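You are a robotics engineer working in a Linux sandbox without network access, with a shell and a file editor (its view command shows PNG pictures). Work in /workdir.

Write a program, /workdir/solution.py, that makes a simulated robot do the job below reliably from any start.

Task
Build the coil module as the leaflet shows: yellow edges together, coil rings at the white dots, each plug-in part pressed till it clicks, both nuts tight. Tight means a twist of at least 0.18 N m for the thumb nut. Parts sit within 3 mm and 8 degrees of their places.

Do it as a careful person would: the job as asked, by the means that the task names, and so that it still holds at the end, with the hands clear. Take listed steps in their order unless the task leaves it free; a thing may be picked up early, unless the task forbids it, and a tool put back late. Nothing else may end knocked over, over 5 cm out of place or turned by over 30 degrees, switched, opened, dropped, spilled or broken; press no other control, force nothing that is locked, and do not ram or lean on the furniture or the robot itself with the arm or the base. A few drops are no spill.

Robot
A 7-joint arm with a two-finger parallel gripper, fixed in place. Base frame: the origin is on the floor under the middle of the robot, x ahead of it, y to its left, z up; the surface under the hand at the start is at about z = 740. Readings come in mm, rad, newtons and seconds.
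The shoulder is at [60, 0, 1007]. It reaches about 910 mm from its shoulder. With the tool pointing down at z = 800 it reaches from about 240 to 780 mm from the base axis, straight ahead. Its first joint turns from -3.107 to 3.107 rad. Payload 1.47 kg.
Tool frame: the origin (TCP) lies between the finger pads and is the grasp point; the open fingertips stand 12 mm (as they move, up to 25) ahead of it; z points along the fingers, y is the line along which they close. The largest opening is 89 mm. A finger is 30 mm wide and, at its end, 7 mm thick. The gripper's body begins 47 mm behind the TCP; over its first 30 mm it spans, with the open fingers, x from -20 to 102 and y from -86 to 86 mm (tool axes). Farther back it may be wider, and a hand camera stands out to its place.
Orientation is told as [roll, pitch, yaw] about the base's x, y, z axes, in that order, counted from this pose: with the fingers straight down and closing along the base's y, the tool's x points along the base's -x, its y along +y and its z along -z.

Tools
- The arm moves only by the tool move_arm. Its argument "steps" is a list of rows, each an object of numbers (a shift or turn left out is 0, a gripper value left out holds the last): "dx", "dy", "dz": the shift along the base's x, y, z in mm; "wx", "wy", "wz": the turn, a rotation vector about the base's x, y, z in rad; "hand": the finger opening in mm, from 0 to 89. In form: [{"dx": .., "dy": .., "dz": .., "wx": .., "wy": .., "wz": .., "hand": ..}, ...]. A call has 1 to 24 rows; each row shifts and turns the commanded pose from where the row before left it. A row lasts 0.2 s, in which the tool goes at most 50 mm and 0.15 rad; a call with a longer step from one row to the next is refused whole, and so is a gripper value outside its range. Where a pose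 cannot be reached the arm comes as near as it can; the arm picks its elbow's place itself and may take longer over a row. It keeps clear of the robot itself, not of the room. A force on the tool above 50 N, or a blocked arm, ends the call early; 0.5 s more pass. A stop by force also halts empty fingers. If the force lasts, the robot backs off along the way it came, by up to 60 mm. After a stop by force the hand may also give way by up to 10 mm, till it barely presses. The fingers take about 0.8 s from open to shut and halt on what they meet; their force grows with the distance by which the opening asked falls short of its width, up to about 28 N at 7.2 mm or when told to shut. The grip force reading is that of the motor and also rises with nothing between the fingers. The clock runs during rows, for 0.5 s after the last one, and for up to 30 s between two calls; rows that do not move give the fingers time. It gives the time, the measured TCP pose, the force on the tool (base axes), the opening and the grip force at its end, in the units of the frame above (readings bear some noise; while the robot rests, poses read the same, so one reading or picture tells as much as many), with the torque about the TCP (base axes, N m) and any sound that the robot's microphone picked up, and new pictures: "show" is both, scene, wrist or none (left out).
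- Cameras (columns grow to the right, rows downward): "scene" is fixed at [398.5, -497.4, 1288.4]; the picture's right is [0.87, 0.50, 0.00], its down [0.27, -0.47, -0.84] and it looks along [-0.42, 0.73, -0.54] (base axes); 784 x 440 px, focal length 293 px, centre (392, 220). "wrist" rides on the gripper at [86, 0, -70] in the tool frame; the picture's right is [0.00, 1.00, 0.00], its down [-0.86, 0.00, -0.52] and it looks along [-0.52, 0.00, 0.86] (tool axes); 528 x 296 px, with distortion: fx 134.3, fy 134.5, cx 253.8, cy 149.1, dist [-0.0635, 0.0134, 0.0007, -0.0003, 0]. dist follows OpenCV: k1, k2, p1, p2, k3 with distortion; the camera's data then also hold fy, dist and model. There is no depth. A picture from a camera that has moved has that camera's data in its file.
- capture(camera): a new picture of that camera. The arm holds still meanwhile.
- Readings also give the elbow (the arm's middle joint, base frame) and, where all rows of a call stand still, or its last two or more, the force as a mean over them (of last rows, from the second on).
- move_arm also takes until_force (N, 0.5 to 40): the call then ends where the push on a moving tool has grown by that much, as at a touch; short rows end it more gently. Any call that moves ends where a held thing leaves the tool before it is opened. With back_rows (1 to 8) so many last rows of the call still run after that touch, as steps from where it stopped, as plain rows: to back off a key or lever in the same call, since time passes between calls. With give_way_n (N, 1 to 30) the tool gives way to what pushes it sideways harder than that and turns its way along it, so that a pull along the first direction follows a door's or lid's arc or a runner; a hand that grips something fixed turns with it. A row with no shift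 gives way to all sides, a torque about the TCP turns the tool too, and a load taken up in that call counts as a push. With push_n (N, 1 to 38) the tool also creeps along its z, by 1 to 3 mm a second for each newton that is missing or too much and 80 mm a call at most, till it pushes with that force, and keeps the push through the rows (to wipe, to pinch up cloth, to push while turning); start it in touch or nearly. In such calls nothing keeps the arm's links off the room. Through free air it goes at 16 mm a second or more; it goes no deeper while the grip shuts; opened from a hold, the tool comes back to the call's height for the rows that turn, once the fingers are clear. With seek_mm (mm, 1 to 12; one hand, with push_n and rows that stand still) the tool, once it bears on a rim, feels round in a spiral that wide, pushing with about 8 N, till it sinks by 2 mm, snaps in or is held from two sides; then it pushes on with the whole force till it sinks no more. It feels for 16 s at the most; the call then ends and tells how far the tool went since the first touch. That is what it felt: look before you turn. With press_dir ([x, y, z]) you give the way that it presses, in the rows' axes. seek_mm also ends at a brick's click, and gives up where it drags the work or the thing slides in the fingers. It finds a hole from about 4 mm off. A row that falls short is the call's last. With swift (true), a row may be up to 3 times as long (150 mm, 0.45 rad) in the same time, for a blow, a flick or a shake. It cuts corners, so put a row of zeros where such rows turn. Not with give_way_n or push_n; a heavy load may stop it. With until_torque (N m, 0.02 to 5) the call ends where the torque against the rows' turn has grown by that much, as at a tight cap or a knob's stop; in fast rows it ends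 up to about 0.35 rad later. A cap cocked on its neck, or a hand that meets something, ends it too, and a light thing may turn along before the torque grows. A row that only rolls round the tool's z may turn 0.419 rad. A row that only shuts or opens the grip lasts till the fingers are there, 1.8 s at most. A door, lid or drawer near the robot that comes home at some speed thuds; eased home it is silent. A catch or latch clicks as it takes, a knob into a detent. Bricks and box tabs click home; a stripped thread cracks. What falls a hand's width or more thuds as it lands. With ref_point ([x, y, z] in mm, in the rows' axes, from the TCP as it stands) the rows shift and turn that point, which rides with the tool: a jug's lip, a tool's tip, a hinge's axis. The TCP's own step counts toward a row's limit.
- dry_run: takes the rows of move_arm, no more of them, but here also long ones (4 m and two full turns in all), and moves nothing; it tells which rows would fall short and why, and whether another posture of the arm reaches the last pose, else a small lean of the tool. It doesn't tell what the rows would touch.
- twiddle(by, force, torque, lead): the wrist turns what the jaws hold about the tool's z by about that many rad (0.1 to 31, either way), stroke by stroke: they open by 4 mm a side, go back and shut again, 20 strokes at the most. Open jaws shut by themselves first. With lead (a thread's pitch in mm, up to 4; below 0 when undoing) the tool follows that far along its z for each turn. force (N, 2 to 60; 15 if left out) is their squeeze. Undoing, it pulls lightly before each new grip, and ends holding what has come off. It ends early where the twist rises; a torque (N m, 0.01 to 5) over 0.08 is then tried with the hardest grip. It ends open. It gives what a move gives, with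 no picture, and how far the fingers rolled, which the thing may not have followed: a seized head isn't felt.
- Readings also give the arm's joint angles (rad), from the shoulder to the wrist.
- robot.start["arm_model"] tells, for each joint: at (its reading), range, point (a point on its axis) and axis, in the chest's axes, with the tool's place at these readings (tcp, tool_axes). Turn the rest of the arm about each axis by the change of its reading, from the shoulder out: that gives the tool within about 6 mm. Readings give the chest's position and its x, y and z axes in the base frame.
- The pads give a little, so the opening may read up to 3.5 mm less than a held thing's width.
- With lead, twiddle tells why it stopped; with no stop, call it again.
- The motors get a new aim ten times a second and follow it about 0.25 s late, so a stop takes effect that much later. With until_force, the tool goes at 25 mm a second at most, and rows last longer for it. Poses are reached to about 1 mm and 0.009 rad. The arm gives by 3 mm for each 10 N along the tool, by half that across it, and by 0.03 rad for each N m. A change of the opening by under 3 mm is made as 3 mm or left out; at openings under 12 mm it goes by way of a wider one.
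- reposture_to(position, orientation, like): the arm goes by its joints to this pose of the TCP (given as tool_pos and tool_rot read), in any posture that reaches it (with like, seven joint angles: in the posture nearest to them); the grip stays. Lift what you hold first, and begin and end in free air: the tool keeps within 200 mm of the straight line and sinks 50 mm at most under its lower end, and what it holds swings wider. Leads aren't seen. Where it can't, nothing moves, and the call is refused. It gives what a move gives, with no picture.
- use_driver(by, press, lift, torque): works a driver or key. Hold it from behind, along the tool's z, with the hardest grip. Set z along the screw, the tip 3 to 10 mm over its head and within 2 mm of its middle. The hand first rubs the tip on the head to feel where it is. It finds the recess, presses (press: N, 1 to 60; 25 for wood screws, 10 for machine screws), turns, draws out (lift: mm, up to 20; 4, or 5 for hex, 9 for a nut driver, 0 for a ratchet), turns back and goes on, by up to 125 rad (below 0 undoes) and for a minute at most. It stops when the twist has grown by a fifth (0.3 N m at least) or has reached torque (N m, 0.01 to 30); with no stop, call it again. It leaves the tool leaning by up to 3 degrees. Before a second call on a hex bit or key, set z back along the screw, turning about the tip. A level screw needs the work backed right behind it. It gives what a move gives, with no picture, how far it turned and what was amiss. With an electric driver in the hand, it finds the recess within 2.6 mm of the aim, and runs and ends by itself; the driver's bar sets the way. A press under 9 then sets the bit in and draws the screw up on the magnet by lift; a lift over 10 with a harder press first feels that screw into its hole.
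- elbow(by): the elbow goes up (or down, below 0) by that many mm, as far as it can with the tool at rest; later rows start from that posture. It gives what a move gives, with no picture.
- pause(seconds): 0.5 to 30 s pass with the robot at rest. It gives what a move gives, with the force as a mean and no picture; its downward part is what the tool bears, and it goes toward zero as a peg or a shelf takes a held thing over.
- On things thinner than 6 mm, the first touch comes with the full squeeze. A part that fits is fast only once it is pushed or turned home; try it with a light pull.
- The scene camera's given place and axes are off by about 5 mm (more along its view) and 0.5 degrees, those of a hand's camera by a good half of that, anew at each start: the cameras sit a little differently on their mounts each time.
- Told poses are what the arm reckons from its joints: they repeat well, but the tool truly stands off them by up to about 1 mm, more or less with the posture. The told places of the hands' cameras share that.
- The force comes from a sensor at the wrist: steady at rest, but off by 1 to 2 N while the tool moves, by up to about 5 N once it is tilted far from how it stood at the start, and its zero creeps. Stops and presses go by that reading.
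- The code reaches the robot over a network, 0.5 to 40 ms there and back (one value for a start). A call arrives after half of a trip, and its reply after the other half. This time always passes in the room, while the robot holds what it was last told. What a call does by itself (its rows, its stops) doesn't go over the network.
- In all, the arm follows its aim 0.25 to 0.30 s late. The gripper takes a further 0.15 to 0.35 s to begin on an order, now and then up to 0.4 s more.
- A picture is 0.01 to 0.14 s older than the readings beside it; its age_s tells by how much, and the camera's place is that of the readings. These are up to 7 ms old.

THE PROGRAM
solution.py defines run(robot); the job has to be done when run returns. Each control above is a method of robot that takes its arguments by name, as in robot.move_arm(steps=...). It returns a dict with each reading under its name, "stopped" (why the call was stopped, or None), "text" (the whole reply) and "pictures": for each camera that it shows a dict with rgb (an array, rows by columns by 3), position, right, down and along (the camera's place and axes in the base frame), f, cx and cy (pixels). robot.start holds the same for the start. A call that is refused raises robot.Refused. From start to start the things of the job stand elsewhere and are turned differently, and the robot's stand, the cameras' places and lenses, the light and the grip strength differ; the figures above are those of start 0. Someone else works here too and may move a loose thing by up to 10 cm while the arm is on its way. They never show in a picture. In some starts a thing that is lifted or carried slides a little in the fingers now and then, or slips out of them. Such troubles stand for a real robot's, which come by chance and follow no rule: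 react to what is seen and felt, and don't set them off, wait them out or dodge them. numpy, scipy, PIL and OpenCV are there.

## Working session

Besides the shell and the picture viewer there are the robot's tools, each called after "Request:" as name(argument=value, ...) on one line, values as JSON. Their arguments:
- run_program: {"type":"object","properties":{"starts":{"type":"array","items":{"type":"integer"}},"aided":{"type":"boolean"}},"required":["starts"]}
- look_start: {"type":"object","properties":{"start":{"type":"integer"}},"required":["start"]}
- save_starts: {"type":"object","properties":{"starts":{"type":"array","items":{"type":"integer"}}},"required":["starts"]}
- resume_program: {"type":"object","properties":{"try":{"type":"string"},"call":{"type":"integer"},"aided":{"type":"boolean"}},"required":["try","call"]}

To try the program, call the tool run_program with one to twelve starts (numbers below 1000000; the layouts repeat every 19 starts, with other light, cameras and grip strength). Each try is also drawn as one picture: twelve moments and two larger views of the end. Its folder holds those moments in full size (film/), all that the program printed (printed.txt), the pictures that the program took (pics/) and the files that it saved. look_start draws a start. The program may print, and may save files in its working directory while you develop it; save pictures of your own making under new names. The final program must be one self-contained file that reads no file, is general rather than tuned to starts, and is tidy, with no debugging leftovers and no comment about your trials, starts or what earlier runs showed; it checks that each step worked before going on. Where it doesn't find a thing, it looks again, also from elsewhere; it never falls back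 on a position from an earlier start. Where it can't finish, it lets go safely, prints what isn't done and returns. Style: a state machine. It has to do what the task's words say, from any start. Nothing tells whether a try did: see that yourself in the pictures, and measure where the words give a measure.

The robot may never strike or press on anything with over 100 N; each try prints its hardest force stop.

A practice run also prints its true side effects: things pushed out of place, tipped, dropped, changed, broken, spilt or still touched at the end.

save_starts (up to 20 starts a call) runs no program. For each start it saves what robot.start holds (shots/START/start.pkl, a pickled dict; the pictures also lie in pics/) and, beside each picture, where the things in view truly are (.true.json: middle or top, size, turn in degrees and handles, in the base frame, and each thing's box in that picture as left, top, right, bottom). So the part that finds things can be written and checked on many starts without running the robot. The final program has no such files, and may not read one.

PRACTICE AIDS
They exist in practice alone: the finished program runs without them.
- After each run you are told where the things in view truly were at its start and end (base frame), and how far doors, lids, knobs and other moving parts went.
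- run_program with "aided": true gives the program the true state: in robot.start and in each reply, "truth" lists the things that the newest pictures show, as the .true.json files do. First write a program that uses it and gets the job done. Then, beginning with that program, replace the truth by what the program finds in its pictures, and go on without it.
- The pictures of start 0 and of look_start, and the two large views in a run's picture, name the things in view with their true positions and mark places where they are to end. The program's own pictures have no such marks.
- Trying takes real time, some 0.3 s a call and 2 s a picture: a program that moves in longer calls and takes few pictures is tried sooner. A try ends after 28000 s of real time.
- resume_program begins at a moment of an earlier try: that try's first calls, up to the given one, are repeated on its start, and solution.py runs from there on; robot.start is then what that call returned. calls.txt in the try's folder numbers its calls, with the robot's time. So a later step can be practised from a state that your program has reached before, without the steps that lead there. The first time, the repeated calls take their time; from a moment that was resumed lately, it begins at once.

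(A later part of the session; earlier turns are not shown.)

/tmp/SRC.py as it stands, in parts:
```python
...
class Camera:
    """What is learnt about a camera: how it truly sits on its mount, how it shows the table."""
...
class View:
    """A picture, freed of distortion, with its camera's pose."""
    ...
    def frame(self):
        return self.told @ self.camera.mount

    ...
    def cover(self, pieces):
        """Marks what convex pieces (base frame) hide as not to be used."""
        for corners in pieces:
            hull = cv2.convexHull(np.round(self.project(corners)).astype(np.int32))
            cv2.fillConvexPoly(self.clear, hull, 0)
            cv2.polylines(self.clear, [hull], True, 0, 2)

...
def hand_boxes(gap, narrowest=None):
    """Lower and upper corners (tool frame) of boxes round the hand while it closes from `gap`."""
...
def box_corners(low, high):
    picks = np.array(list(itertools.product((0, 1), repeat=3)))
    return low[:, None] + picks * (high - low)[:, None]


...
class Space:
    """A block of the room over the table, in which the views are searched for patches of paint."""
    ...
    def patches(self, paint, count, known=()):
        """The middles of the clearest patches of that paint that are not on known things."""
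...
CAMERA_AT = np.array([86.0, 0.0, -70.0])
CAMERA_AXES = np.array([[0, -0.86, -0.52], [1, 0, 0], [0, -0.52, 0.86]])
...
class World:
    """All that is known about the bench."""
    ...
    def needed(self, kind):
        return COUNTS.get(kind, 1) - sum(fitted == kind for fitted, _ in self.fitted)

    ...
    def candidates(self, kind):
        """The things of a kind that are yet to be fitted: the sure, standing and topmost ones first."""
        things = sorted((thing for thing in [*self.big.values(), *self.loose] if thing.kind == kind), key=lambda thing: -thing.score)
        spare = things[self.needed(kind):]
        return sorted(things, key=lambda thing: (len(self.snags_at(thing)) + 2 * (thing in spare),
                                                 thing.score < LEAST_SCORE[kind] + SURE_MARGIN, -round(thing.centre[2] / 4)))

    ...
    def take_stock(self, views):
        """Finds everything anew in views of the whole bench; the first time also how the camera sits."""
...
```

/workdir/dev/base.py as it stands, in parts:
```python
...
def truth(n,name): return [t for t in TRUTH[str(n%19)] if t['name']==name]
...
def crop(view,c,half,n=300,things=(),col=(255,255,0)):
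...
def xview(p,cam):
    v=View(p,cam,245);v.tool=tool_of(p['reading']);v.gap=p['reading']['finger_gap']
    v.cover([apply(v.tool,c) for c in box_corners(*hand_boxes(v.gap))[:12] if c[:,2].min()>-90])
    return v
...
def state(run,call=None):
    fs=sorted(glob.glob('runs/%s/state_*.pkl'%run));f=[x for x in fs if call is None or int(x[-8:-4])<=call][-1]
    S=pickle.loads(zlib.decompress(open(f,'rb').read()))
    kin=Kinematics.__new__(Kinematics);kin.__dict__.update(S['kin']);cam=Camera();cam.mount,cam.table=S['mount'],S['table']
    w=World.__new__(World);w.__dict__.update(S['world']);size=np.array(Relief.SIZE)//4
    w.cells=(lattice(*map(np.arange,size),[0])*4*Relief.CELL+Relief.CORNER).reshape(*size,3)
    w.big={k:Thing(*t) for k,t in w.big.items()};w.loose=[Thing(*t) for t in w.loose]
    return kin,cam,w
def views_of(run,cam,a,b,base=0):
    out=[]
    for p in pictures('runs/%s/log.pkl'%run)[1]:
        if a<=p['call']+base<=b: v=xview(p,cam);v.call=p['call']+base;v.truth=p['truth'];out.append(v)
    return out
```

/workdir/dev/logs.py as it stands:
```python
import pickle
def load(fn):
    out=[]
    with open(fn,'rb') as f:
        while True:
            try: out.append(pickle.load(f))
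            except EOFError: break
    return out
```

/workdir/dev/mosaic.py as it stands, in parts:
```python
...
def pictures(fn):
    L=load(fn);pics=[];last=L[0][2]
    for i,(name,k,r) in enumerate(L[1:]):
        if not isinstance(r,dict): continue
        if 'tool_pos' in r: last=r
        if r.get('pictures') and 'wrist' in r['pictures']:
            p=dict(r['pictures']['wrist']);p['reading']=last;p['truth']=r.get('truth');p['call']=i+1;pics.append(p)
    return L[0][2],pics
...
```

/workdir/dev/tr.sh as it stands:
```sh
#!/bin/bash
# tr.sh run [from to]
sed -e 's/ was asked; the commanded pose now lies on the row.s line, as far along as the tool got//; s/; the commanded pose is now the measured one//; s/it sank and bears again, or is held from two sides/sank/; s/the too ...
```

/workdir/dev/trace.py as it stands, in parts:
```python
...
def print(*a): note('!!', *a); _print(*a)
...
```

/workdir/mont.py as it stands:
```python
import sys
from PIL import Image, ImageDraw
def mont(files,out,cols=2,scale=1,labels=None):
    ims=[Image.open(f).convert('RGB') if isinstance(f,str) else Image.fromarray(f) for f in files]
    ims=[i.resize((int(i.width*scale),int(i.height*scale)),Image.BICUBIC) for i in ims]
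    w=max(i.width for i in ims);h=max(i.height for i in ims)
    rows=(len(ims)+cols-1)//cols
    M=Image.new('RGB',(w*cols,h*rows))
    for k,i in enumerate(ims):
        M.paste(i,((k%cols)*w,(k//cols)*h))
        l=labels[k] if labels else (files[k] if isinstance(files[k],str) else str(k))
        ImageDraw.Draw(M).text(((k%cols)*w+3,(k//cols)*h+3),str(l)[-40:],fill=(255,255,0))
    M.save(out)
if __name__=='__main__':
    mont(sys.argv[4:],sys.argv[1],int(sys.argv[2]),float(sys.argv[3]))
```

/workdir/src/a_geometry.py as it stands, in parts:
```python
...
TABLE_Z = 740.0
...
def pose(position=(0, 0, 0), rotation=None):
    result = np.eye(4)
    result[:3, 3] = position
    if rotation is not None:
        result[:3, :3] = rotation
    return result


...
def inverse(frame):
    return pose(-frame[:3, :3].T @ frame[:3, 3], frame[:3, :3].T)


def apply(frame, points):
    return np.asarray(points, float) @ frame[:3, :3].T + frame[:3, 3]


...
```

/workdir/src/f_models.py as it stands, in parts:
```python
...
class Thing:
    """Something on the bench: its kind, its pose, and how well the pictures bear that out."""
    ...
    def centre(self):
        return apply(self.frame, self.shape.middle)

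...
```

View /tmp/z.png

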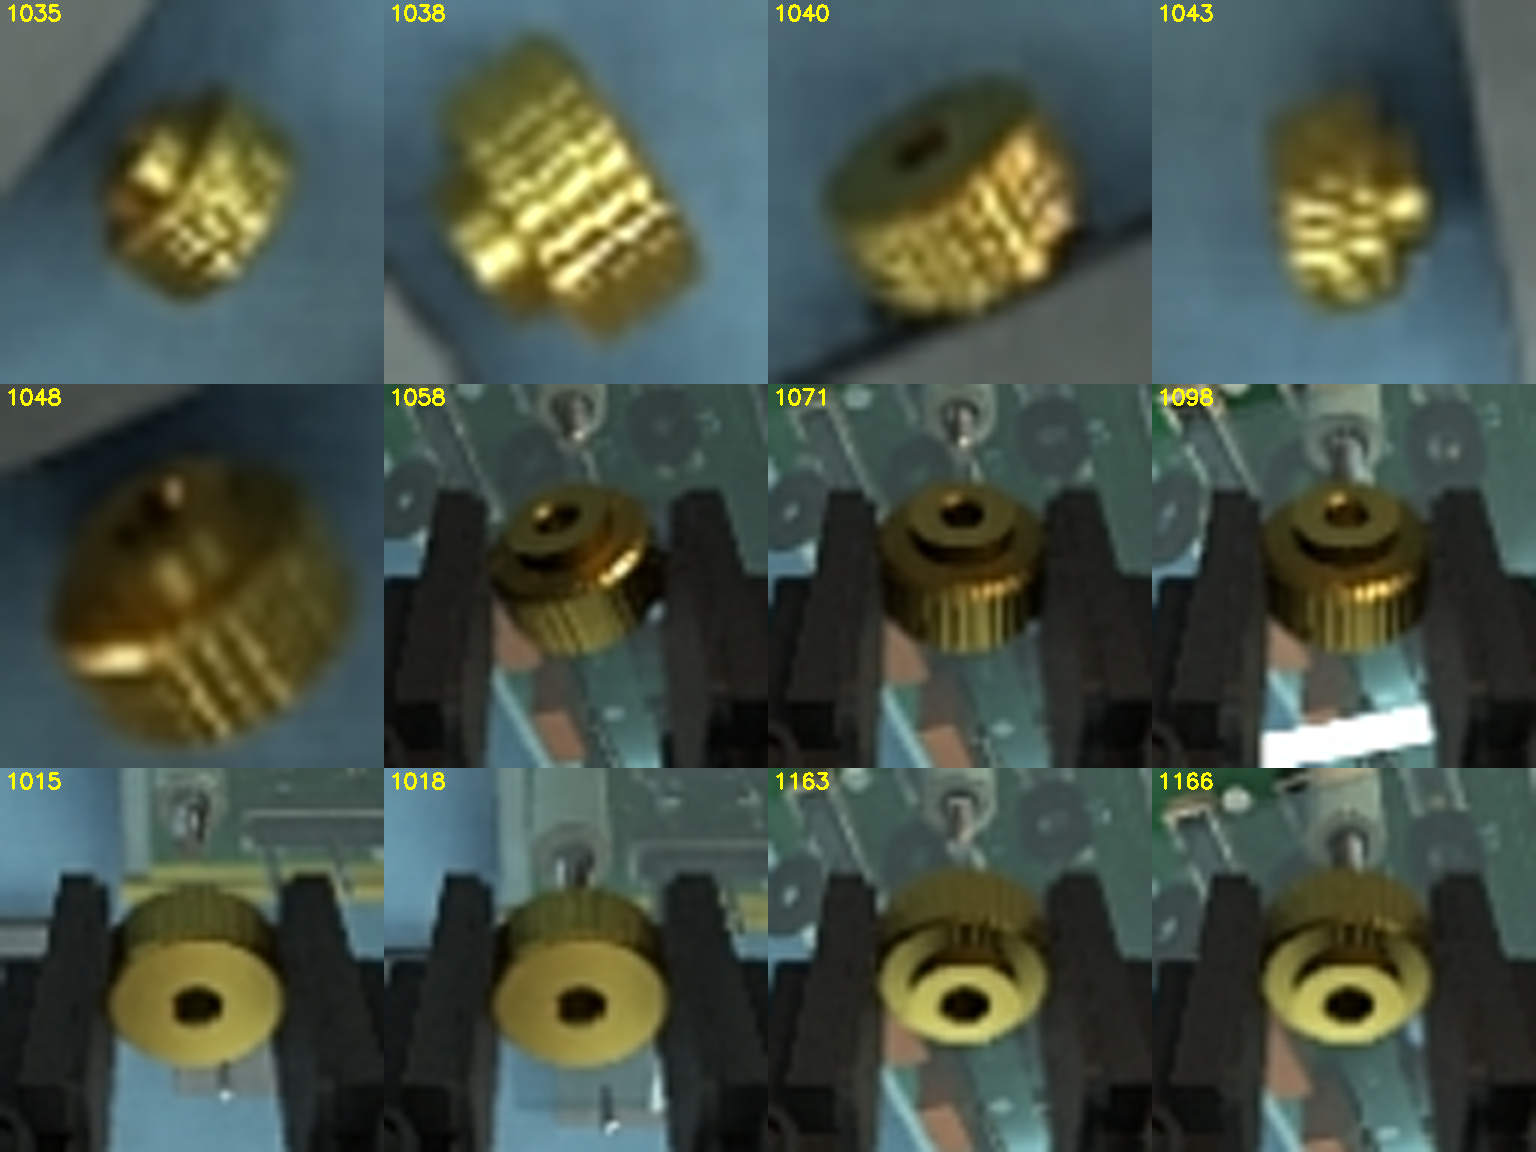

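View /tmp/m.png

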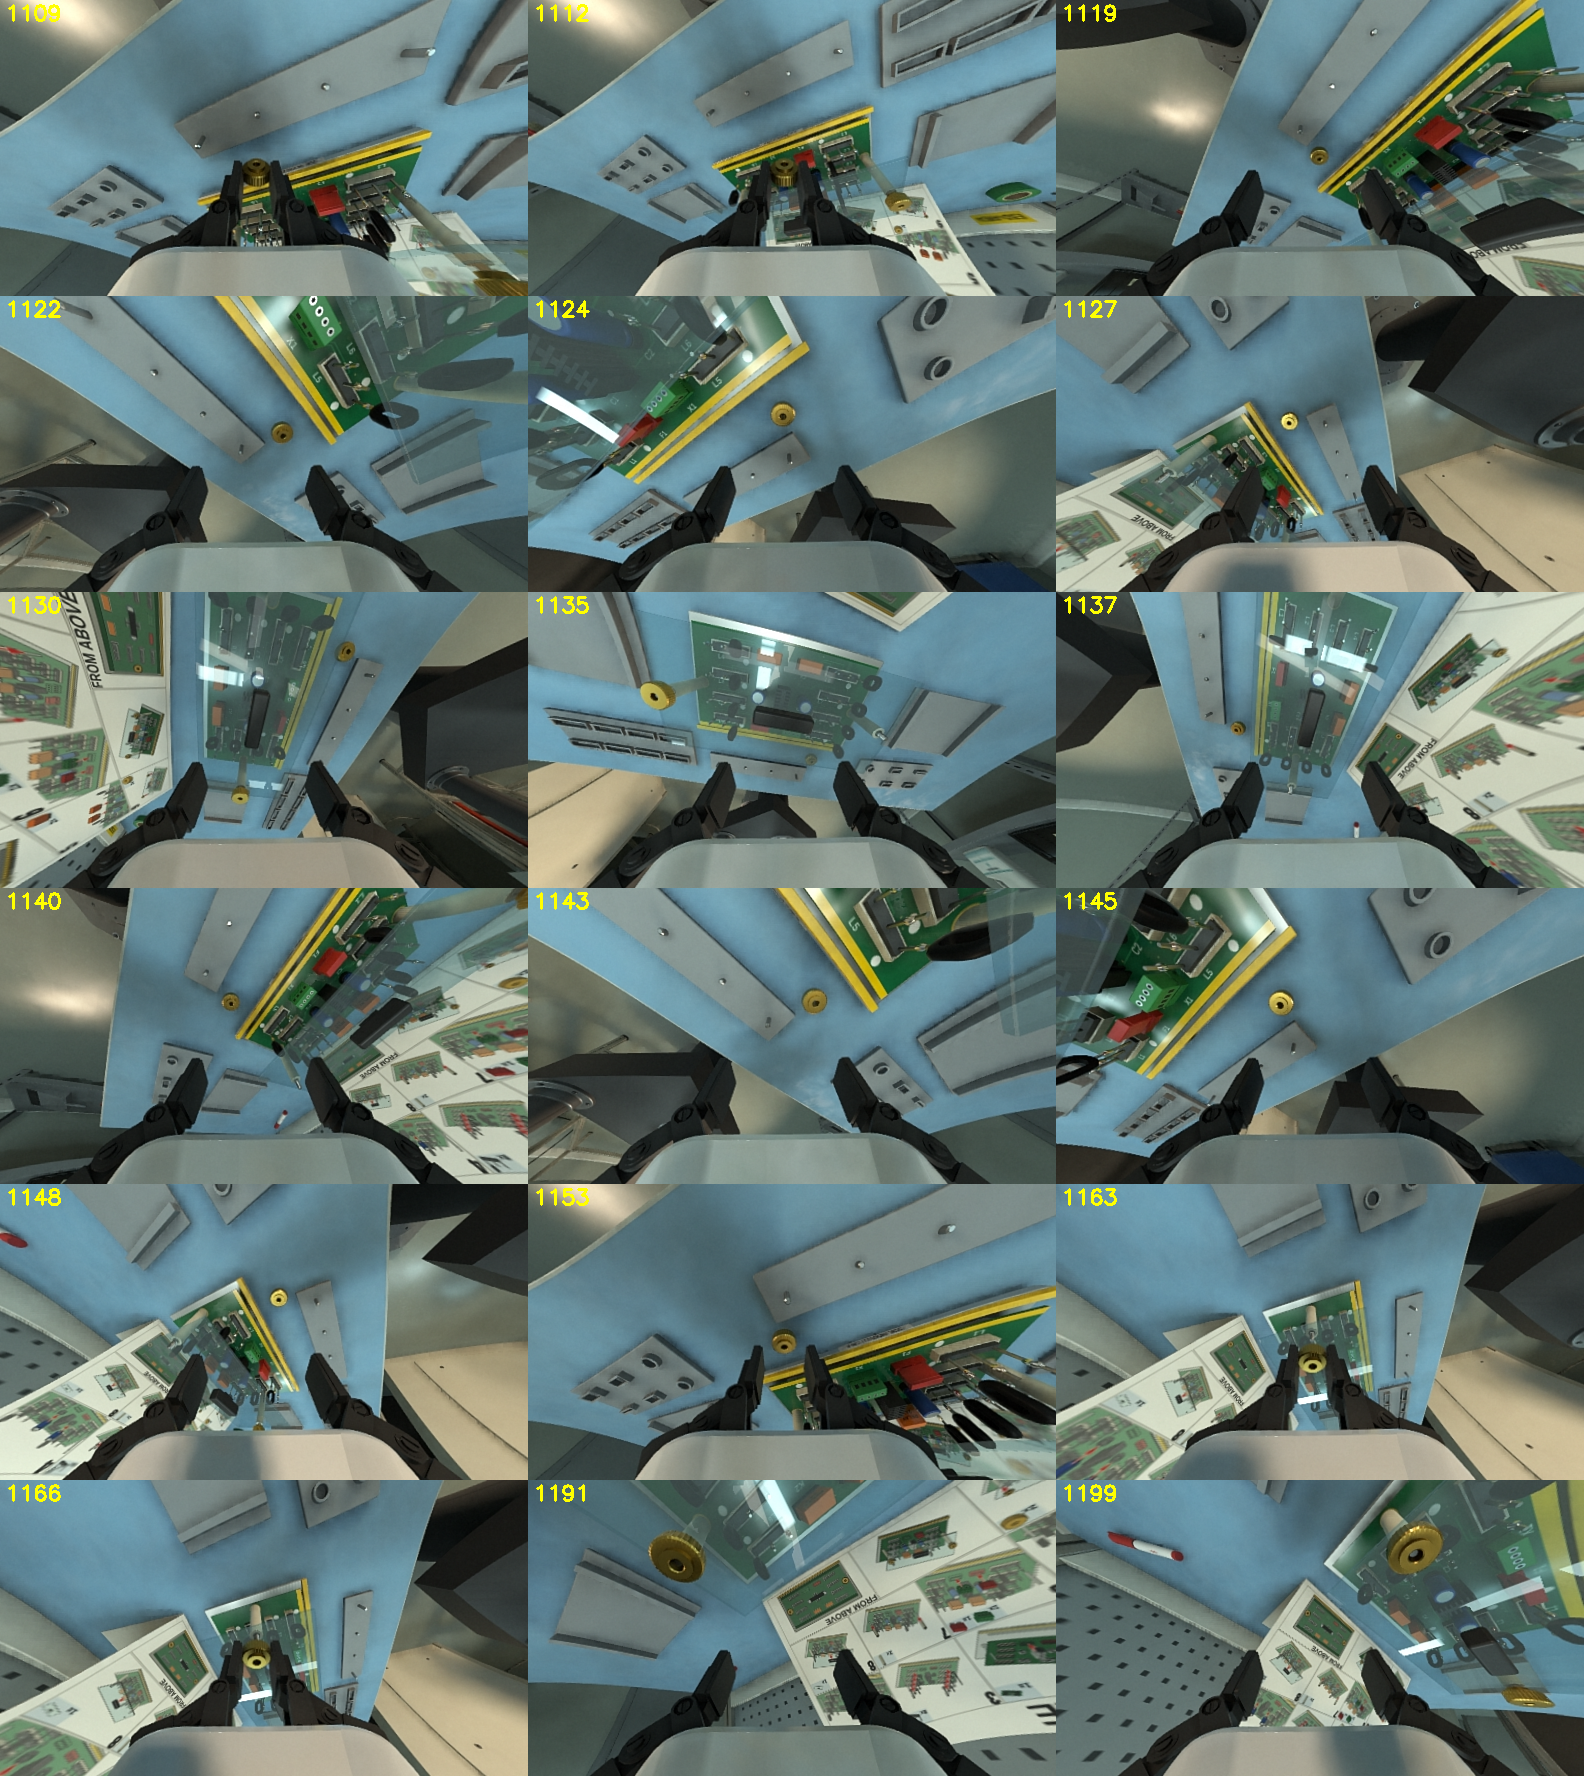

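```bash
cd /workdir; cat src/d_view.py; sed -n 16,68p src/f_models.py; sed -n 76,127p src/c_shapes.py; sed -n 60,83p src/g_search.py; python - <<'EOF'
import json
T=json.load(open('dev/truth.json'))
for k,v in T.items(): print(k,[(round(t['middle'][2]),t.get('size')) for t in v if 'nut' in t['name']])
EOF
```

```text
# ---------------------------------------------------------------- pictures

TABLE_COLOUR = np.array([0.72, 1.0, 1.16], np.float32)
# hue, its tolerance (degrees) and the least saturation of each bright paint
HUES = {"blue": (200, 30, 0.14), "green": (105, 35, 0.05), "yellow": (30, 22, 0.08),
        "orange": (-9, 20, 0.14), "red": (-42, 22, 0.12)}


def sample(image, pixels, method=cv2.INTER_LINEAR):
    """The image's values at any array of pixel positions; zero outside, and at most one for an image of bytes."""
    flat = pixels.reshape(-1, 2).astype(np.float32)
    padded = np.zeros((len(flat) // 4096 + 1, 4096 if len(flat) >= 4096 else len(flat) + 1, 2), np.float32)
    padded.reshape(-1, 2)[:len(flat)] = flat
    values = cv2.remap(image, padded, None, method) / np.float32(255 if image.dtype == np.uint8 else 1)
    return values.reshape((-1,) + image.shape[2:])[:len(flat)].reshape(pixels.shape[:-1] + image.shape[2:])


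class Camera:
    """What is learnt about a camera: how it truly sits on its mount, how it shows the table."""

    def __init__(self):
        self.mount = np.eye(4)
        self.table = TABLE_COLOUR * 130

    def meter(self, image):
        red, green, blue = np.moveaxis(image, 2, 0)
        table = (blue > 1.38 * red) & (blue < 2.0 * red) & (green > 1.2 * red) & (blue > 1.07 * green) & (green > 50)
        if table.sum() > 1500:
            self.table = np.median(image[table & (blue >= np.percentile(blue[table], 35))], 0)
        return self.table


class View:
    """A picture, freed of distortion, with its camera's pose."""

    def __init__(self, picture, camera, last_row=np.inf):
        raw = np.asarray(picture["rgb"], np.float32)
        lens = np.array([[picture["f"], 0, picture["cx"]], [0, picture.get("fy", picture["f"]), picture["cy"]], Z])
        self.lens = lens + np.outer((20, 12, 0), Z)
        bend = np.array(picture.get("dist", np.zeros(5)), float)
        size = raw.shape[1] + 40, raw.shape[0] + 24
        source = cv2.initUndistortRectifyMap(lens, bend, None, self.lens, size, cv2.CV_32FC2)[0]
        self.image = np.maximum(cv2.remap(raw, source, None, cv2.INTER_CUBIC), 0)
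        self.within = ((source > 1) & (source < np.array(raw.shape[1::-1]) - 2)).all(2) * np.uint8(255)
        self.within[[0, -1]] = self.within[:, [0, -1]] = 0
        self.clear = self.within * (source[..., 1] < last_row)
        axes = np.array([picture["right"], picture["down"], picture["along"]]).T
        self.told = pose(picture["position"], Rotation.from_matrix(axes).as_matrix())
        self.camera, self.table = camera, camera.meter(raw)
        self._layers = {}

    @property
    def frame(self):
        return self.told @ self.camera.mount

    @property
    def eye(self):
        return self.frame[:3, 3]

    @property
    def matrix(self):
        return self.lens @ inverse(self.frame)[:3]

    def project(self, points):
        matrix = self.matrix.astype(points.dtype)
        scaled = points @ matrix[:, :3].T + matrix[:, 3]
        return np.clip(scaled[..., :2] / np.maximum(scaled[..., 2:], 1e-3), -3000, 3000)

    def cover(self, pieces):
        """Marks what convex pieces (base frame) hide as not to be used."""
        for corners in pieces:
            hull = cv2.convexHull(np.round(self.project(corners)).astype(np.int32))
            cv2.fillConvexPoly(self.clear, hull, 0)
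            cv2.polylines(self.clear, [hull], True, 0, 2)

    def paints(self):
        """For each paint, how much each pixel looks like it."""
        colour = cv2.GaussianBlur(self.image, (0, 0), 0.5) * (TABLE_COLOUR / self.table) + 0.04
        red, green, blue = np.moveaxis(colour / colour.sum(2, keepdims=True), 2, 0)
        warm, leafy = red - blue + 0.03, 2 * green - red - blue - 0.03
        light, strength = np.log(colour.max(2)), np.hypot(warm, leafy)
        hue = np.degrees(np.arctan2(leafy, warm))
        dull = ramp(strength, 0.11, 0.06)
        paints = {name: ramp(np.abs((hue - middle + 180) % 360 - 180), width, width / 2)
                  * ramp(strength, least, least + 0.1) * ramp(light, -1.8, -1.2)
                  for name, (middle, width, least) in HUES.items()}
        paints["table"] = ramp(np.hypot(warm + 0.13, 1.4 * (leafy - 0.01)), 0.075, 0.04) * ramp(light, -0.9, -0.5)
        paints["grey"] = dull * ramp(light, -1.1, -0.6)
        paints["dark"] = ramp(strength, 0.2, 0.1) * ramp(light, -0.25, -0.7)
        paints["black"] = ramp(strength, 0.3, 0.15) * ramp(light, -0.8, -1.5)
        paints["white"] = ramp(strength, 0.2, 0.12) * ramp(warm, -0.025, 0.015) * ramp(light, -0.7, -0.3)
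        return (np.array([paints[name] for name in PAINTS]) * 255.9).astype(np.uint8)

    def grain(self):
        """The edges' strength times the cosine and sine of twice their direction."""
        across, down = (cv2.Scharr(self.image, -1, *order) / 16 for order in ((1, 0), (0, 1)))
        grain = np.array([(down ** 2 - across ** 2).sum(2), -2 * (across * down).sum(2)])
        power = (across ** 2 + down ** 2).sum(2)
        return grain / (0.6 * power + 0.8 * cv2.GaussianBlur(power, (0, 0), 1.3) + 20 ** 2)

    def layers(self, blur):
        """The paints and the grain, blurred and in 75ths, in one flat array."""
        if blur not in self._layers:
            layers = [cv2.GaussianBlur(layer, (0, 0), blur) for layer in (*self.paints / np.float32(255), *self.grain())]
            self._layers[blur] = np.round(np.array(layers) * 75).astype(np.int8).ravel()
        return self._layers[blur]

    def agreement(self, shape, frames, blur):
        """How well the shape at each frame explains the picture, and the share of it that is in view."""
        rotations, count = frames[:, :3, :3], shape.probe_count
        sight = unit(self.eye - rotations @ shape.middle - frames[:, :3, 3])
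        probes, paints = shape.sketches(np.einsum("nji,nj->ni", rotations, sight))
        matrices = (self.matrix @ frames).astype(np.float32)
        scaled = matrices[:, :, :3] @ probes.transpose(0, 2, 1) + matrices[:, :, 3:]
        column, row = (scaled[:, axis] / np.maximum(scaled[:, 2], 1) for axis in (0, 1))
        height, width = self.clear.shape
        index = (np.clip(row[:, :4 * count] + 0.5, 0, height - 1).astype(np.int32) * width
                 + np.clip(column[:, :4 * count] + 0.5, 0, width - 1).astype(np.int32))
        layers, clear = self.layers(blur), self.clear.ravel()[index] > 0
        painted = layers[index[:, :2 * count] + paints * self.clear.size]
        across, down = (along[:, 4 * count:] - along[:, 2 * count:4 * count] for along in (column, row))
        cosine, sine = (layers[index[:, 2 * count:] + (len(PAINTS) + k) * self.clear.size] for k in (0, 1))
        lined = (cosine * (across ** 2 - down ** 2) + 2 * across * down * sine) / (across ** 2 + down ** 2 + 1e-6)
        values = (np.c_[painted, lined] * clear).reshape(len(frames), 4, count).sum(2) / 75
        shares = values / (clear.reshape(len(frames), 4, count).sum(2) + 0.1 * count)
        return shares @ (0.5, -0.45, 0.3 + 0.15 * blur, 0.3 + 0.15 * blur), clear.mean(1)


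class Edges:
    """A thing's outline matched to the nearest edges of one picture."""

    def __init__(self, thing, view, reach, others=()):
        shape, eye = thing.shape, view.eye
        pixel_mm = np.linalg.norm(eye - thing.centre) / view.lens[0, 0]
        points, along, _ = shape.outline(apply(inverse(thing.frame), eye), pixel_mm * max(1.5, shape.radius / 40))
        points, along = apply(thing.frame, points), along @ thing.frame[:3, :3].T
        seen = sample(view.clear, view.project(points)) > 0.99
        for other in others:
            seen[seen] = ~other.hides(points[seen], eye)
        self.points = points[seen]
        pixels = view.project(self.points)
        slopes = np.stack([view.project(self.points + 0.1 * axis) - pixels for axis in (X, Y, Z)], -1) * 10
        tangents = unit(np.einsum("nij,nj->ni", slopes, along[seen]))
        normals = tangents[:, ::-1] * (1, -1)
        self.slopes = np.einsum("ni,nij->nj", normals, slopes)
        steps = np.arange(-math.ceil(2 * reach + 3), math.ceil(2 * reach + 3) + 1) / 2
        line = pixels[:, None] + steps[:, None] * normals[:, None]
        profile = sum(sample(view.image, line + side * tangents[:, None], cv2.INTER_CUBIC)
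                      for side in (-0.8, 0, 0.8)) / 3
        rise = np.linalg.norm(profile[:, 2:] - profile[:, :-2], axis=2)
        before, here, after = rise[:, :-2], rise[:, 1:-1], rise[:, 2:]
        merit = ((here >= before) & (here > after)) * here / (here + 25) * np.exp(-(steps[2:-2] / reach) ** 2)
        pick = np.arange(len(merit)), merit.argmax(1)
        curve = np.minimum(before[pick] - 2 * here[pick] + after[pick], -1e-6)
        self.misses = steps[2:-2][pick[1]] + np.clip(0.25 * (before[pick] - after[pick]) / curve, -0.5, 0.5)
        contrast = (merit[pick] > 0) * here[pick] ** 2 / (here[pick] ** 2 + 12 ** 2)
        self.weights = contrast / (1 + (self.misses / (0.3 * reach)) ** 2)

    def rows(self, origin):
        """How the misses shrink as the thing is nudged about the origin."""
        return np.c_[self.slopes, np.cross(self.points - origin, self.slopes)]
         "sleeve": ("holder", [flat_pose(x, 0, PLATE_TOP) for x in (-90, 90)]),
         "nut": ("holder", [flat_pose(x, 0, PLATE_TOP) for x in (-28, 28)])}
RING_X = 19.0
ROUND = ("capacitor", "sleeve", "nut")


def pocket(outer, inner, height, bottom, at, paint):
    """A rim with its opening; round if the sizes are numbers."""
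    if np.ndim(outer) == 0:
        return [(drum(outer, height, bottom, at), paint), (drum(inner, FILM, bottom + height, at), None)]
    return [(box((*outer, height), bottom, at), paint), (box((*inner, FILM), bottom + height, at), None)]


def board_shape():
    top = BOARD_THICKNESS
    pieces = [(box((270, 150, top)), "green"), (box((270, 6.7, FILM), top, (0, -71.65)), "yellow"),
              (box((19.5, 38, 32), top), "black")]
    rims = {"coil": ((52.3, 13.8), (46.3, 8.2), "white"), "capacitor": (18.4, 12.8, "black"),
            "relay": ((29.2, 13.4), (23.4, 8.0), "black"), "terminal": ((32.5, 15.6), (27.3, 10.4), "green"),
            "fuse": ((33.0, 12.6), (27.4, 6.0), "red")}
    for kind, (outer, inner, paint) in rims.items():
        for at in SOCKETS[kind]:
            pieces += pocket(outer, inner, SOCKET_HEIGHT, top, at, paint)
    pieces += [(drum(8.4, FILM, top, (x + 19.5, y - 12.1), 12), "white") for x, y in COIL_PLACES]
    pieces += [(drum(17, FILM, top, (x, 0)), "yellow") for x in (-STUD_X, STUD_X)]
    return Shape(*pieces)


def chassis_shape():
    pieces = [(box((288, 165, 10), 0, (0, 3.5)), "grey"), (box((289.6, 7.4, 16.2), 0, (0, -83.3)), "yellow")]
    pieces += [(box((225, 4.8, 8), 10, (0, y)), "grey") for y in (-66, 0, 66)]
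    for x in (-STUD_X, STUD_X):
        pieces += [(drum(5.8, STUD_TOP - 10, 10, (x, 0), 8), None), (drum(15.6, 9, 10, (x, 0), 12), "grey")]
    return Shape(*pieces)


def tray_shape():
    pieces = [(box((197.5, 88, 10)), "grey")]
    for y in (-24, 24):
        pieces += pocket(19.5, 14, 7.2, 10, (-70, y), "grey") + pocket((30, 15.8), (24.5, 10.5), 7.2, 10, (0, y), "grey")
    pieces += pocket((31.5, 9.6), (26, 3.6), 7.2, 10, FUSE_SLOT[:2], "grey")
    return Shape(*pieces, *pocket((34, 16.8), (28.5, 11.4), 7.2, 10, (70, -24), "grey"))


def rack_shape():
    pockets = [pocket((54.3, 16.7), (48.7, 11.5), 7.2, 10, at, "grey") for at in RACK_POCKETS]
    return Shape((box((257, 88, 10)), "grey"), *itertools.chain(*pockets))


def rest_shape(width, depth):
    return Shape((box((width, depth, 10)), "grey"),
                 *[(box((10, depth, 9), 10, (side * (width / 2 - 15), 0)), "grey") for side in (-1, 1)])

        return (np.maximum(enter, 0.0) < np.minimum(leave, 1.0))[:, :pieces].any(1)

    def outline(self, eye, spacing):
        """Evenly spread points on the edges that the eye sees, their directions and pieces."""
        start, end = self.corners[self.edges.T]
        sight = unit(eye - start)
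        facing = (self.sides * sight[:, None]).sum(2)
        drawn = (facing[:, 0] * facing[:, 1] < 0) | (self.creased & (facing.min(1) > 0.15))
        lengths = np.linalg.norm(np.cross(end - start, sight), axis=1) * drawn
        total = np.cumsum(lengths)
        stations = np.arange(spacing / 2, total[-1], spacing)
        edge = np.searchsorted(total, stations)
        points = end[edge] + (start - end)[edge] * ((total[edge] - stations) / lengths[edge])[:, None]
        seen = ~self.hides(points, eye)
        return points[seen], unit(end - start)[edge[seen]], self.owners[edge[seen]]

    def skin(self):
        """Points spread evenly over the pieces' faces, their normals and paints."""
        triangles = np.concatenate([hull.points[hull.simplices] for hull in self.hulls])
        normals = np.concatenate([hull.equations[:, :3] for hull in self.hulls])
        paints = np.repeat(self.paints, [len(hull.simplices) for hull in self.hulls])
        spans = triangles[:, 1:] - triangles[:, :1]
        face = spread_picks(np.linalg.norm(np.cross(spans[:, 0], spans[:, 1]), axis=1), 25 * self.probe_count)
        shares = np.random.default_rng(0).dirichlet(np.ones(3), len(face))
        return np.einsum("ni,nij->nj", shares, triangles[face]), normals[face], paints[face]

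    def _sketch(self, toward):
        """Probes on the paint, just beside the shape, on its edges and a step along those."""
        count, eye = self.probe_count, self.middle + toward * (160 + self.radius)
        points, normals, paints = self.skin
        facing = np.maximum((normals * unit(eye - points)).sum(1) - 0.2, 0)
        facing[facing > 0] *= ~self.hides(points[facing > 0], eye)
        shown = np.bincount(paints + 1, facing)[paints + 1]
        on = spread_picks(facing * (paints >= 0) / np.sqrt(shown + 1e-9), count)
        edge, along, owners = self.outline(eye, self.radius / 14)
        aside = unit(np.cross(along, eye - edge)) * (2 + self.radius / 50)
        beside, beside_paints = np.r_[edge + aside, edge - aside], np.tile(self.paints[owners], 2)
        empty = ~self.hides(2 * beside - eye, eye)
        off = spread_picks(empty * (beside_paints >= 0) + 1e-9, count)
        lined = spread_picks(np.ones(len(edge)), 2 * count)
        probes = np.r_[points[on], beside[off], edge[lined], edge[lined] + along[lined]]
        return probes.astype(np.float32), np.r_[paints[on], beside_paints[off]]

    def sketches(self, towards):
        """The probes and their paints for each of many lines of sight."""
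        cells = np.round(towards * 3).astype(int)
        _, first, back = np.unique(cells @ (1, 8, 64), return_index=True, return_inverse=True)
        cells = [tuple(cell) for cell in cells[first]]
        for cell in set(cells) - set(self._sketches):
            self._sketches[cell] = self._sketch(unit(cell))
        return [np.array(part)[back] for part in zip(*map(self._sketches.get, cells))]
        scores = rate(shape, grounded(shape, trials, highest), views, blur)
        best = np.argsort(-scores)[:len(steps) // 10]
        frame = nudged(frame @ pose(shape.middle), steps[best].mean(0)) @ pose(-shape.middle)
        frame = grounded(shape, frame[None], highest)[0]
        values, vectors = np.linalg.eigh(0.6 * np.cov(steps[best].T) + 0.35 * spread.T @ spread)
        spread = (vectors * np.sqrt(np.maximum(values, 0))).T
    return Thing(kind, frame, rate(shape, frame[None], views, 0.8)[0])


def best_guesses(kind, frames, views, freedom, count, highest=20):
    """The `count` most promising and distinct of many guessed poses, each improved; best first."""
    shape = SHAPES[kind]
    scores = rate(shape, grounded(shape, frames, highest), views, 2)
    marks = shape.middle + np.outer((-1, 1), Z) * shape.radius if kind in ROUND else shape.corners[[0, -1]]
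    marks = frames[:, :3, :3] @ marks.T + frames[:, :3, 3:]
    found = []
    least = max(0.1, 0.7 * scores.max(initial=0))
    while len(found) < count and scores.max(initial=0) > least:
        best = scores.argmax()
        found.append(improve(kind, frames[best], views, freedom, highest=highest))
        scores[np.abs(marks - marks[best]).max((1, 2)) < max(8, 0.3 * shape.radius)] = 0
    return sorted(found, key=lambda thing: -thing.score)


0 []
1 []
2 []
3 []
4 []
5 []
6 []
7 []
8 []
9 []
10 []
11 []
12 []
13 []
14 []
15 []
16 []
17 []
18 []
```

```bash
cd /workdir; sed -n 69,103p src/f_models.py; sed -n 1,62p src/c_shapes.py; cat > dev/pics.py <<'EOF'
from base import *
def pic(run,n,cam='wrist'):
    d=json.load(open('runs/%s/pics/%03d_%s.json'%(run,n,cam)));d['rgb']=cv2.imread('runs/%s/pics/%03d_%s.png'%(run,n,cam))[...,::-1].copy();return d
def nums(run): return sorted(int(os.path.basename(f).split('_')[0]) for f in glob.glob('runs/%s/pics/*_wrist.png'%run))
def pview(run,n,cam,gap=88.):
    v=View(pic(run,n),cam,245);v.n=n
    v.tool=v.told@inverse(pose(CAMERA_AT,Rotation.from_matrix(CAMERA_AXES).as_matrix()))
    v.cover([apply(v.tool,c) for c in box_corners(*hand_boxes(gap))[:12] if c[:,2].min()>-90]);return v
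def world_of(run,count=26):
    fn='runs/%s/world.pkl'%run
    cam=Camera()
    w=World(np.array([60.,0,1007]),[View(pic(run,0,c),Camera()) for c in('scene','wrist')])
    if os.path.exists(fn):
        cam.mount,cam.table,big,loose,w.bare,w.explained=pickle.load(open(fn,'rb'));w.big={k:Thing(*t) for k,t in big.items()};w.loose=[Thing(*t) for t in loose];return cam,w
    w.take_stock([pview(run,n,cam) for n in nums(run)[1:1+count]])
    pickle.dump((cam.mount,cam.table,{k:(t.kind,t.frame,t.score) for k,t in w.big.items()},[(t.kind,t.frame,t.score) for t in w.loose],w.bare,w.explained),open(fn,'wb'))
    return cam,w
EOF
cd dev; export OMP_NUM_THREADS=1; cat > x.py <<'EOF'
from pics import *
cam,w=world_of(sys.argv[1])
print([(t.kind,round(float(t.score),2),t.centre.round().tolist(),t.frame[:3,2].round(2).tolist()) for t in w.loose if t.kind=='nut'])
EOF
(python x.py 030_start20 & python x.py 030_start34; wait)
```

```text
def module_shape(fitted):
    """The chassis with what is fitted to it so far; of the clear cover only the handle."""
    pieces = []
    for kind, frame in [("chassis", np.eye(4)), *fitted]:
        pieces += [(apply(frame, corners), paint) for corners, paint in SHAPES[kind].parts[kind == "cover":]]
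    return Shape(*pieces, probes=150)


def leaflet_shape(width, height):
    return Shape((np.r_[box((width, 2, 0))[::2], box((width, 2, 0), height, (0, 0.5 * height))[::2]], "grey"))


SHAPES = {
    "board rest": rest_shape(176, 140), "cover rest": rest_shape(178, 120),
    "leaflet": leaflet_shape(460, 275), "leaflet foot": leaflet_shape(420, 110), "back row": leaflet_shape(800, 275),
    "chassis": chassis_shape(), "board": board_shape(), "tray": tray_shape(), "rack": rack_shape(),
    "holder": Shape((box((217, 47, 10)), "grey"), *[(drum(5, 10, 10, (x, 0), 8), None) for x in (-28, 28)]),
    "cover": Shape((box((274, 130, 3)), None), (box((60, 16, 23), 3), "dark")),
    "coil": Shape((box((45.8, 7.8, 11.4)), "dark"),
                  *[(drum(1.4, 29.4, 11.4, (x, 0), 6), None) for x in (-RING_X, 0, RING_X)],
                  (oval_ring(6.7, 18, 29, 38, RING_X), "black")),
    "capacitor": Shape((drum(17.8, 30, 9), "blue"), (drum(11.6, 9), "dark"), (drum(14.5, FILM, 39), "grey")),
    "relay": Shape((box((29, 13, 26), 8), "orange"), (box((22.4, 7.2, 8)), "dark")),
    "terminal": Shape((box((31, 14, 17), 9), "green"), (box((26.4, 8.2, 9)), "green"),
                      *[(box((4, FILM, 5), 13.3, (x, y)), "dark") for x in (-10.6, -3.5, 3.5, 10.6) for y in (-7.03, 7.03)]),
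    "fuse": Shape((box((29, 6.9, 17.4), 8), "red"), (box((29, 9, 3.6), 25.4), "red"),
                  *[(box((8.1, 1, 8), 0, (x, 0)), None) for x in (-8, 8)]),
    "sleeve": Shape((drum(14.7, 76), "white"), (drum(7.3, FILM, 76), "dark")),
    "nut": Shape((drum(25.6, 11.3, 3.7), "yellow"), (drum(13, 3.7), "yellow"), (drum(6.1, FILM, 15), None)),
}


class Thing:
    """Something on the bench: its kind, its pose, and how well the pictures bear that out."""
# ---------------------------------------------------------------- shapes made of convex pieces

PAINTS = ("table", "grey", "dark", "black", "white", "blue", "green", "yellow", "orange", "red")


def box(size, bottom=0.0, at=(0, 0)):
    corners = np.array(list(itertools.product((-0.5, 0.5), (-0.5, 0.5), (0, 1))))
    return corners * size + (at[0], at[1], bottom)


def drum(diameter, height, bottom=0.0, at=(0, 0), sides=16):
    angles = np.arange(sides) * 2 * math.pi / sides
    rim = np.c_[np.cos(angles), np.sin(angles), 0 * angles] * 0.5 / math.cos(math.pi / sides / 1.7) * diameter
    return np.r_[rim, rim + Z * height] + (at[0], at[1], bottom)


def oval_ring(thickness, width, height, bottom, x):
    """Hull of an oval wire ring that stands in the y-z plane."""
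    points = []
    for swell in np.radians([-90, -55, -20, 20, 55, 90]):
        radius = (width - thickness + thickness * math.cos(swell)) / 2
        for angle in np.radians(np.arange(0, 181, 30)):
            reach = (height - width) / 2 + radius * math.sin(angle)
            points += [(x + thickness / 2 * math.sin(swell), radius * math.cos(angle),
                        bottom + height / 2 + side * reach) for side in (-1, 1)]
    return np.array(points)


def spread_picks(weights, count):
    """Indices of `count` items, evenly spread and as frequent as their weights."""
    total = np.cumsum(weights)
    return np.searchsorted(total, (np.arange(count) + 0.5) / count * total[-1])


class Shape:
    """Convex pieces, each a set of corners with the name of its paint."""

    def __init__(self, *pieces, probes=None):
        self.parts, self.pieces = pieces, [corners for corners, _ in pieces]
        self.paints = np.array([PAINTS.index(paint) if paint else -1 for _, paint in pieces])
        self.corners = np.concatenate(self.pieces)
        planes, edges, sides, owners, first = [], [], [], [], 0
        self.hulls = [ConvexHull(corners) for corners in self.pieces]
        for index, hull in enumerate(self.hulls):
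            planes.append(np.unique(hull.equations.round(5), axis=0))
            for face, triangle in enumerate(hull.simplices):
                for opposite, other in enumerate(hull.neighbors[face]):
                    normals = hull.equations[[face, other], :3]
                    if face < other and normals[0] @ normals[1] < 0.9995:
                        edges.append(np.delete(triangle, opposite) + first)
                        sides.append(normals)
                        owners.append(index)
            first += len(hull.points)
        self.edges, self.sides, self.owners = np.array(edges), np.array(sides), np.array(owners)
        self.creased = (self.sides[:, 0] * self.sides[:, 1]).sum(1) < 0.5
        self.planes = np.concatenate(planes)
        self.first_planes = np.cumsum([0] + [len(group) for group in planes[:-1]])
        self.extremes = self.corners[ConvexHull(self.corners).vertices]
        self.middle = (self.corners.min(0) + self.corners.max(0)) / 2
        self.radius = np.linalg.norm(self.corners - self.middle, axis=1).max()
        self.probe_count = probes or (24 if self.radius < 60 else 60)
        self._sketches = {}
[('nut', 0.7, [127.0, 413.0, 747.0], [-0.0, -0.0, 1.0]), ('nut', 0.48, [299.0, 372.0, 750.0], [0.42, 0.29, 0.86])]
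[('nut', 0.53, [57.0, 400.0, 748.0], [-0.0, -0.0, 1.0]), ('nut', 0.52, [157.0, 294.0, 748.0], [-0.0, 0.0, 1.0])]
```

```bash
cd /workdir/dev; export OMP_NUM_THREADS=1; cat > nutset.py <<'EOF'
from pics import *
def small(v): return v
D=[]
cam,w=world_of('030_start20')
for name,ns,c in (('20rim',(1035,1038,1040,1043),(299,372,752)),('20down',(1119,1122,1124,1127),None),('20down2',(1140,1143,1145,1148),None)):
    V=[pview('030_start20',n,cam) for n in ns]
    if c is None:
        p=Space(V,pose((330,340,TABLE_Z)),60,40,w.possible,40).patches('yellow',8,[w.chassis]);c=p[0]
    D.append((name,[(pic('030_start20',v.n),v.clear) for v in V],cam.mount,np.array(c,float)))
# logged runs: close looks before each nut pick
for run in sorted(glob.glob('runs/02[4679]_start*')):
    run=run[5:];fs=sorted(glob.glob('runs/%s/state_*.pkl'%run))
    P=None;seen=set()
    for fn in fs[-6:]:
        call=int(fn[-8:-4]);kin,cam,w=state(run,call)
        if w.needed('cover') or not w.needed('nut') or not w.candidates('nut'): continue
        if P is None: P=pictures('runs/%s/log.pkl'%run)[1]
        ps=[p for p in P if p['call']>=call][:4];t=w.candidates('nut')[0]
        if len(ps)<4 or any(p['reading']['finger_gap']<80 for p in ps): continue
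        V=[xview(p,cam) for p in ps]
        if max(np.linalg.norm(v.eye-t.centre) for v in V)>300: continue
        D.append(('%s_%d'%(run[-2:],call),[({k:p[k] for k in('rgb','position','right','down','along','f','fy','cx','cy','dist')},v.clear) for p,v in zip(ps,V)],cam.mount,t.centre))
pickle.dump(D,open('/tmp/nuts.pkl','wb'));print(len(D))
EOF
cat > nutlib.py <<'EOF'
from base import *
def nutsets():
    for name,ps,mount,c in pickle.load(open('/tmp/nuts.pkl','rb')):
        cam=Camera();cam.mount=mount;V=[]
        for p,clear in ps: v=View(p,cam);v.clear=clear;V.append(v)
        yield name,V,c
EOF
time python nutset.py; cat > x.py <<'EOF'
from nutlib import *
rows=[]
for name,V,c in nutsets():
    ims=[]
    for v in V:
        ims.append(crop(v,c,22,88))
    im=np.hstack(ims);cv2.putText(im,name,(2,12),0,.45,(255,255,255),1);rows.append(im)
while len(rows)%4: rows.append(rows[0]*0)
cv2.imwrite('/tmp/z.png',np.vstack([np.hstack([np.pad(r,((0,4),(0,10),(0,0))) for r in rows[i:i+4]]) for i in range(0,len(rows),4)])[...,::-1])
EOF
python x.py
```

```text
3
real	0m13.744s
user	0m3.603s
sys	0m9.708s
```

View /tmp/z.png

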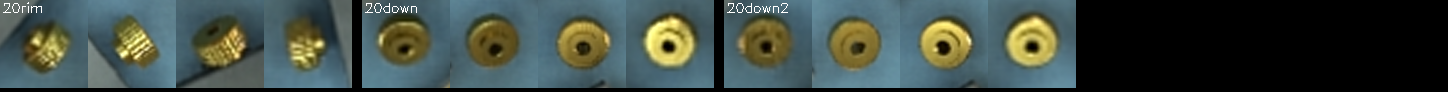

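```bash
cd /workdir/dev; export OMP_NUM_THREADS=1; ls ../runs/029_start32 | tail -12 | tr '\n' ' '; sed -n 34,62p trace.py; grep -n "def pictures" -A14 mosaic.py ../mosaic.py 2>/dev/null; W=150 ./tr.sh 029_start32 | tail -22
```

```text
state_0568.pkl state_0620.pkl state_0671.pkl state_0728.pkl state_0781.pkl state_0851.pkl state_0884.pkl state_0917.pkl state_0981.pkl state_1018.pkl state_1059.pkl trace.txt             def g():
                job._n = 0 if name == 'count_in' else getattr(job, '_n', 0) + (name == 'inspect')
                if job.setbacks > LIMIT or job._n > 9: raise _Halt
                if name == 'choose':
                    open('state_%04d.pkl' % (rec.n + base), 'wb').write(_zlib.compress(_pickle.dumps(_state(job))))
                    if STOP(job): return None
                note('[%d t=%.0f r=%.0f] %s' % (rec.n + base, job.arm.reading['time'], _time.time() - t0, name))
                r = f()
                if name == 'look_under': note('   ', 'rest', job.world.big.get('board rest') and round(job.world.big['board rest'].score, 2))
                if name == 'plan' and job.move: note('   ', _desc(job.move))
                if name == 'inspect': note('    %s %.2f at %s tilt %.0f' % (job.part.kind, job.part.score, job.part.centre, np.degrees(np.arccos(np.clip(job.part.frame[2, 2], -1, 1)))), _near_truth(job, job.part))
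                if name == 'survey': note('   ', ' '.join('%s %.0f' % (t.kind[:4], 100 * t.score) for t in job.world.things()))
                return r
            return g
        setattr(job, name, make(getattr(job, name), name))
    call = job.arm.call
    def traced(control, **k):
        try: r = call(control, **k)
        except Trouble as e: note('      %d REFUSED %s' % (rec.n + base, e)); raise
        R = job.arm.reading
        k = {} if control == 'reposture_to' else k
        if 'out of reach' in R['text']: note('      %d SHORT %s' % (rec.n + base, R['text'].split('as far as the arm can: ')[1].split('\n')[0][:110]))
        special = control == 'twiddle' or 'push_n' in k or 'until_force' in k or not r or R.get('heard') or (control == 'move_arm' and k['steps'] and set(k['steps'][0]) == {'hand'})
        if special:
            left = ' left %.1f off %s' % (job.height_left(), (job.arm.tool @ inverse(job.hold) - job.move.target)[:2, 3]) if job.hold is not None and job.height_left() < 130 and np.linalg.norm((job.arm.tool @ inverse(job.hold) - job.move.target)[:2, 3]) < 20 else ''
            text = ' | '.join(l for l in R['text'].split('\n') if not l.startswith(('time', 'tool_', 'contact_f', 'mean f', 'finger_', 'joint', 'elbow', 'chest', 'heard', 'truth', 'stopped', 'moment' if control != 'twiddle' else '#')))[:330] if control == 'twiddle' or 'push_n' in k else ''
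            note('      %d %s F%s gap %.1f%s' % (rec.n + base, {a: b for a, b in k.items() if a not in ('steps', 'press_dir')} or (k['steps'][0].get('hand', '') if k else control), np.array(R['contact_force']), R['finger_gap'], left), R.get('heard') or '', (R['stopped'] or '').replace('stopped in row ', '#').replace('the force on the tool changed by as much as', 'touch')[:140], text)
        return r
    job.arm.call = traced
mosaic.py:39:def pictures(fn):
mosaic.py-40-    L=load(fn);pics=[];last=L[0][2]
mosaic.py-41-    for i,(name,k,r) in enumerate(L[1:]):
mosaic.py-42-        if not isinstance(r,dict): continue
mosaic.py-43-        if 'tool_pos' in r: last=r
mosaic.py-44-        if r.get('pictures') and 'wrist' in r['pictures']:
mosaic.py-45-            p=dict(r['pictures']['wrist']);p['reading']=last;p['truth']=r.get('truth');p['call']=i+1;pics.append(p)
mosaic.py-46-    return L[0][2],pics
mosaic.py-47-def zoom(p,c,half=28,n=200,up=(0,0,1)):
mosaic.py-48-    """virtual pinhole view centred on c"""
mosaic.py-49-    c=np.array(c,float);d=c-p['position'];d/=np.linalg.norm(d)
mosaic.py-50-    ex=np.array(p['right'])-d*(d@p['right']);ex/=np.linalg.norm(ex);ey=np.cross(ex,d)
mosaic.py-51-    return rectify(p,c,ex,ey,2*half,2*half,2*half/n)sed: can't read runs/029_start32/trace.txt: No such file or directory
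```

```bash
cd /workdir/dev; export OMP_NUM_THREADS=1; sed -i "s/p\['call'\]>=call/p['call']>call/" nutset.py; time python nutset.py; python x.py
```

```text
27
real	0m6.095s
user	0m5.689s
sys	0m1.240s
```

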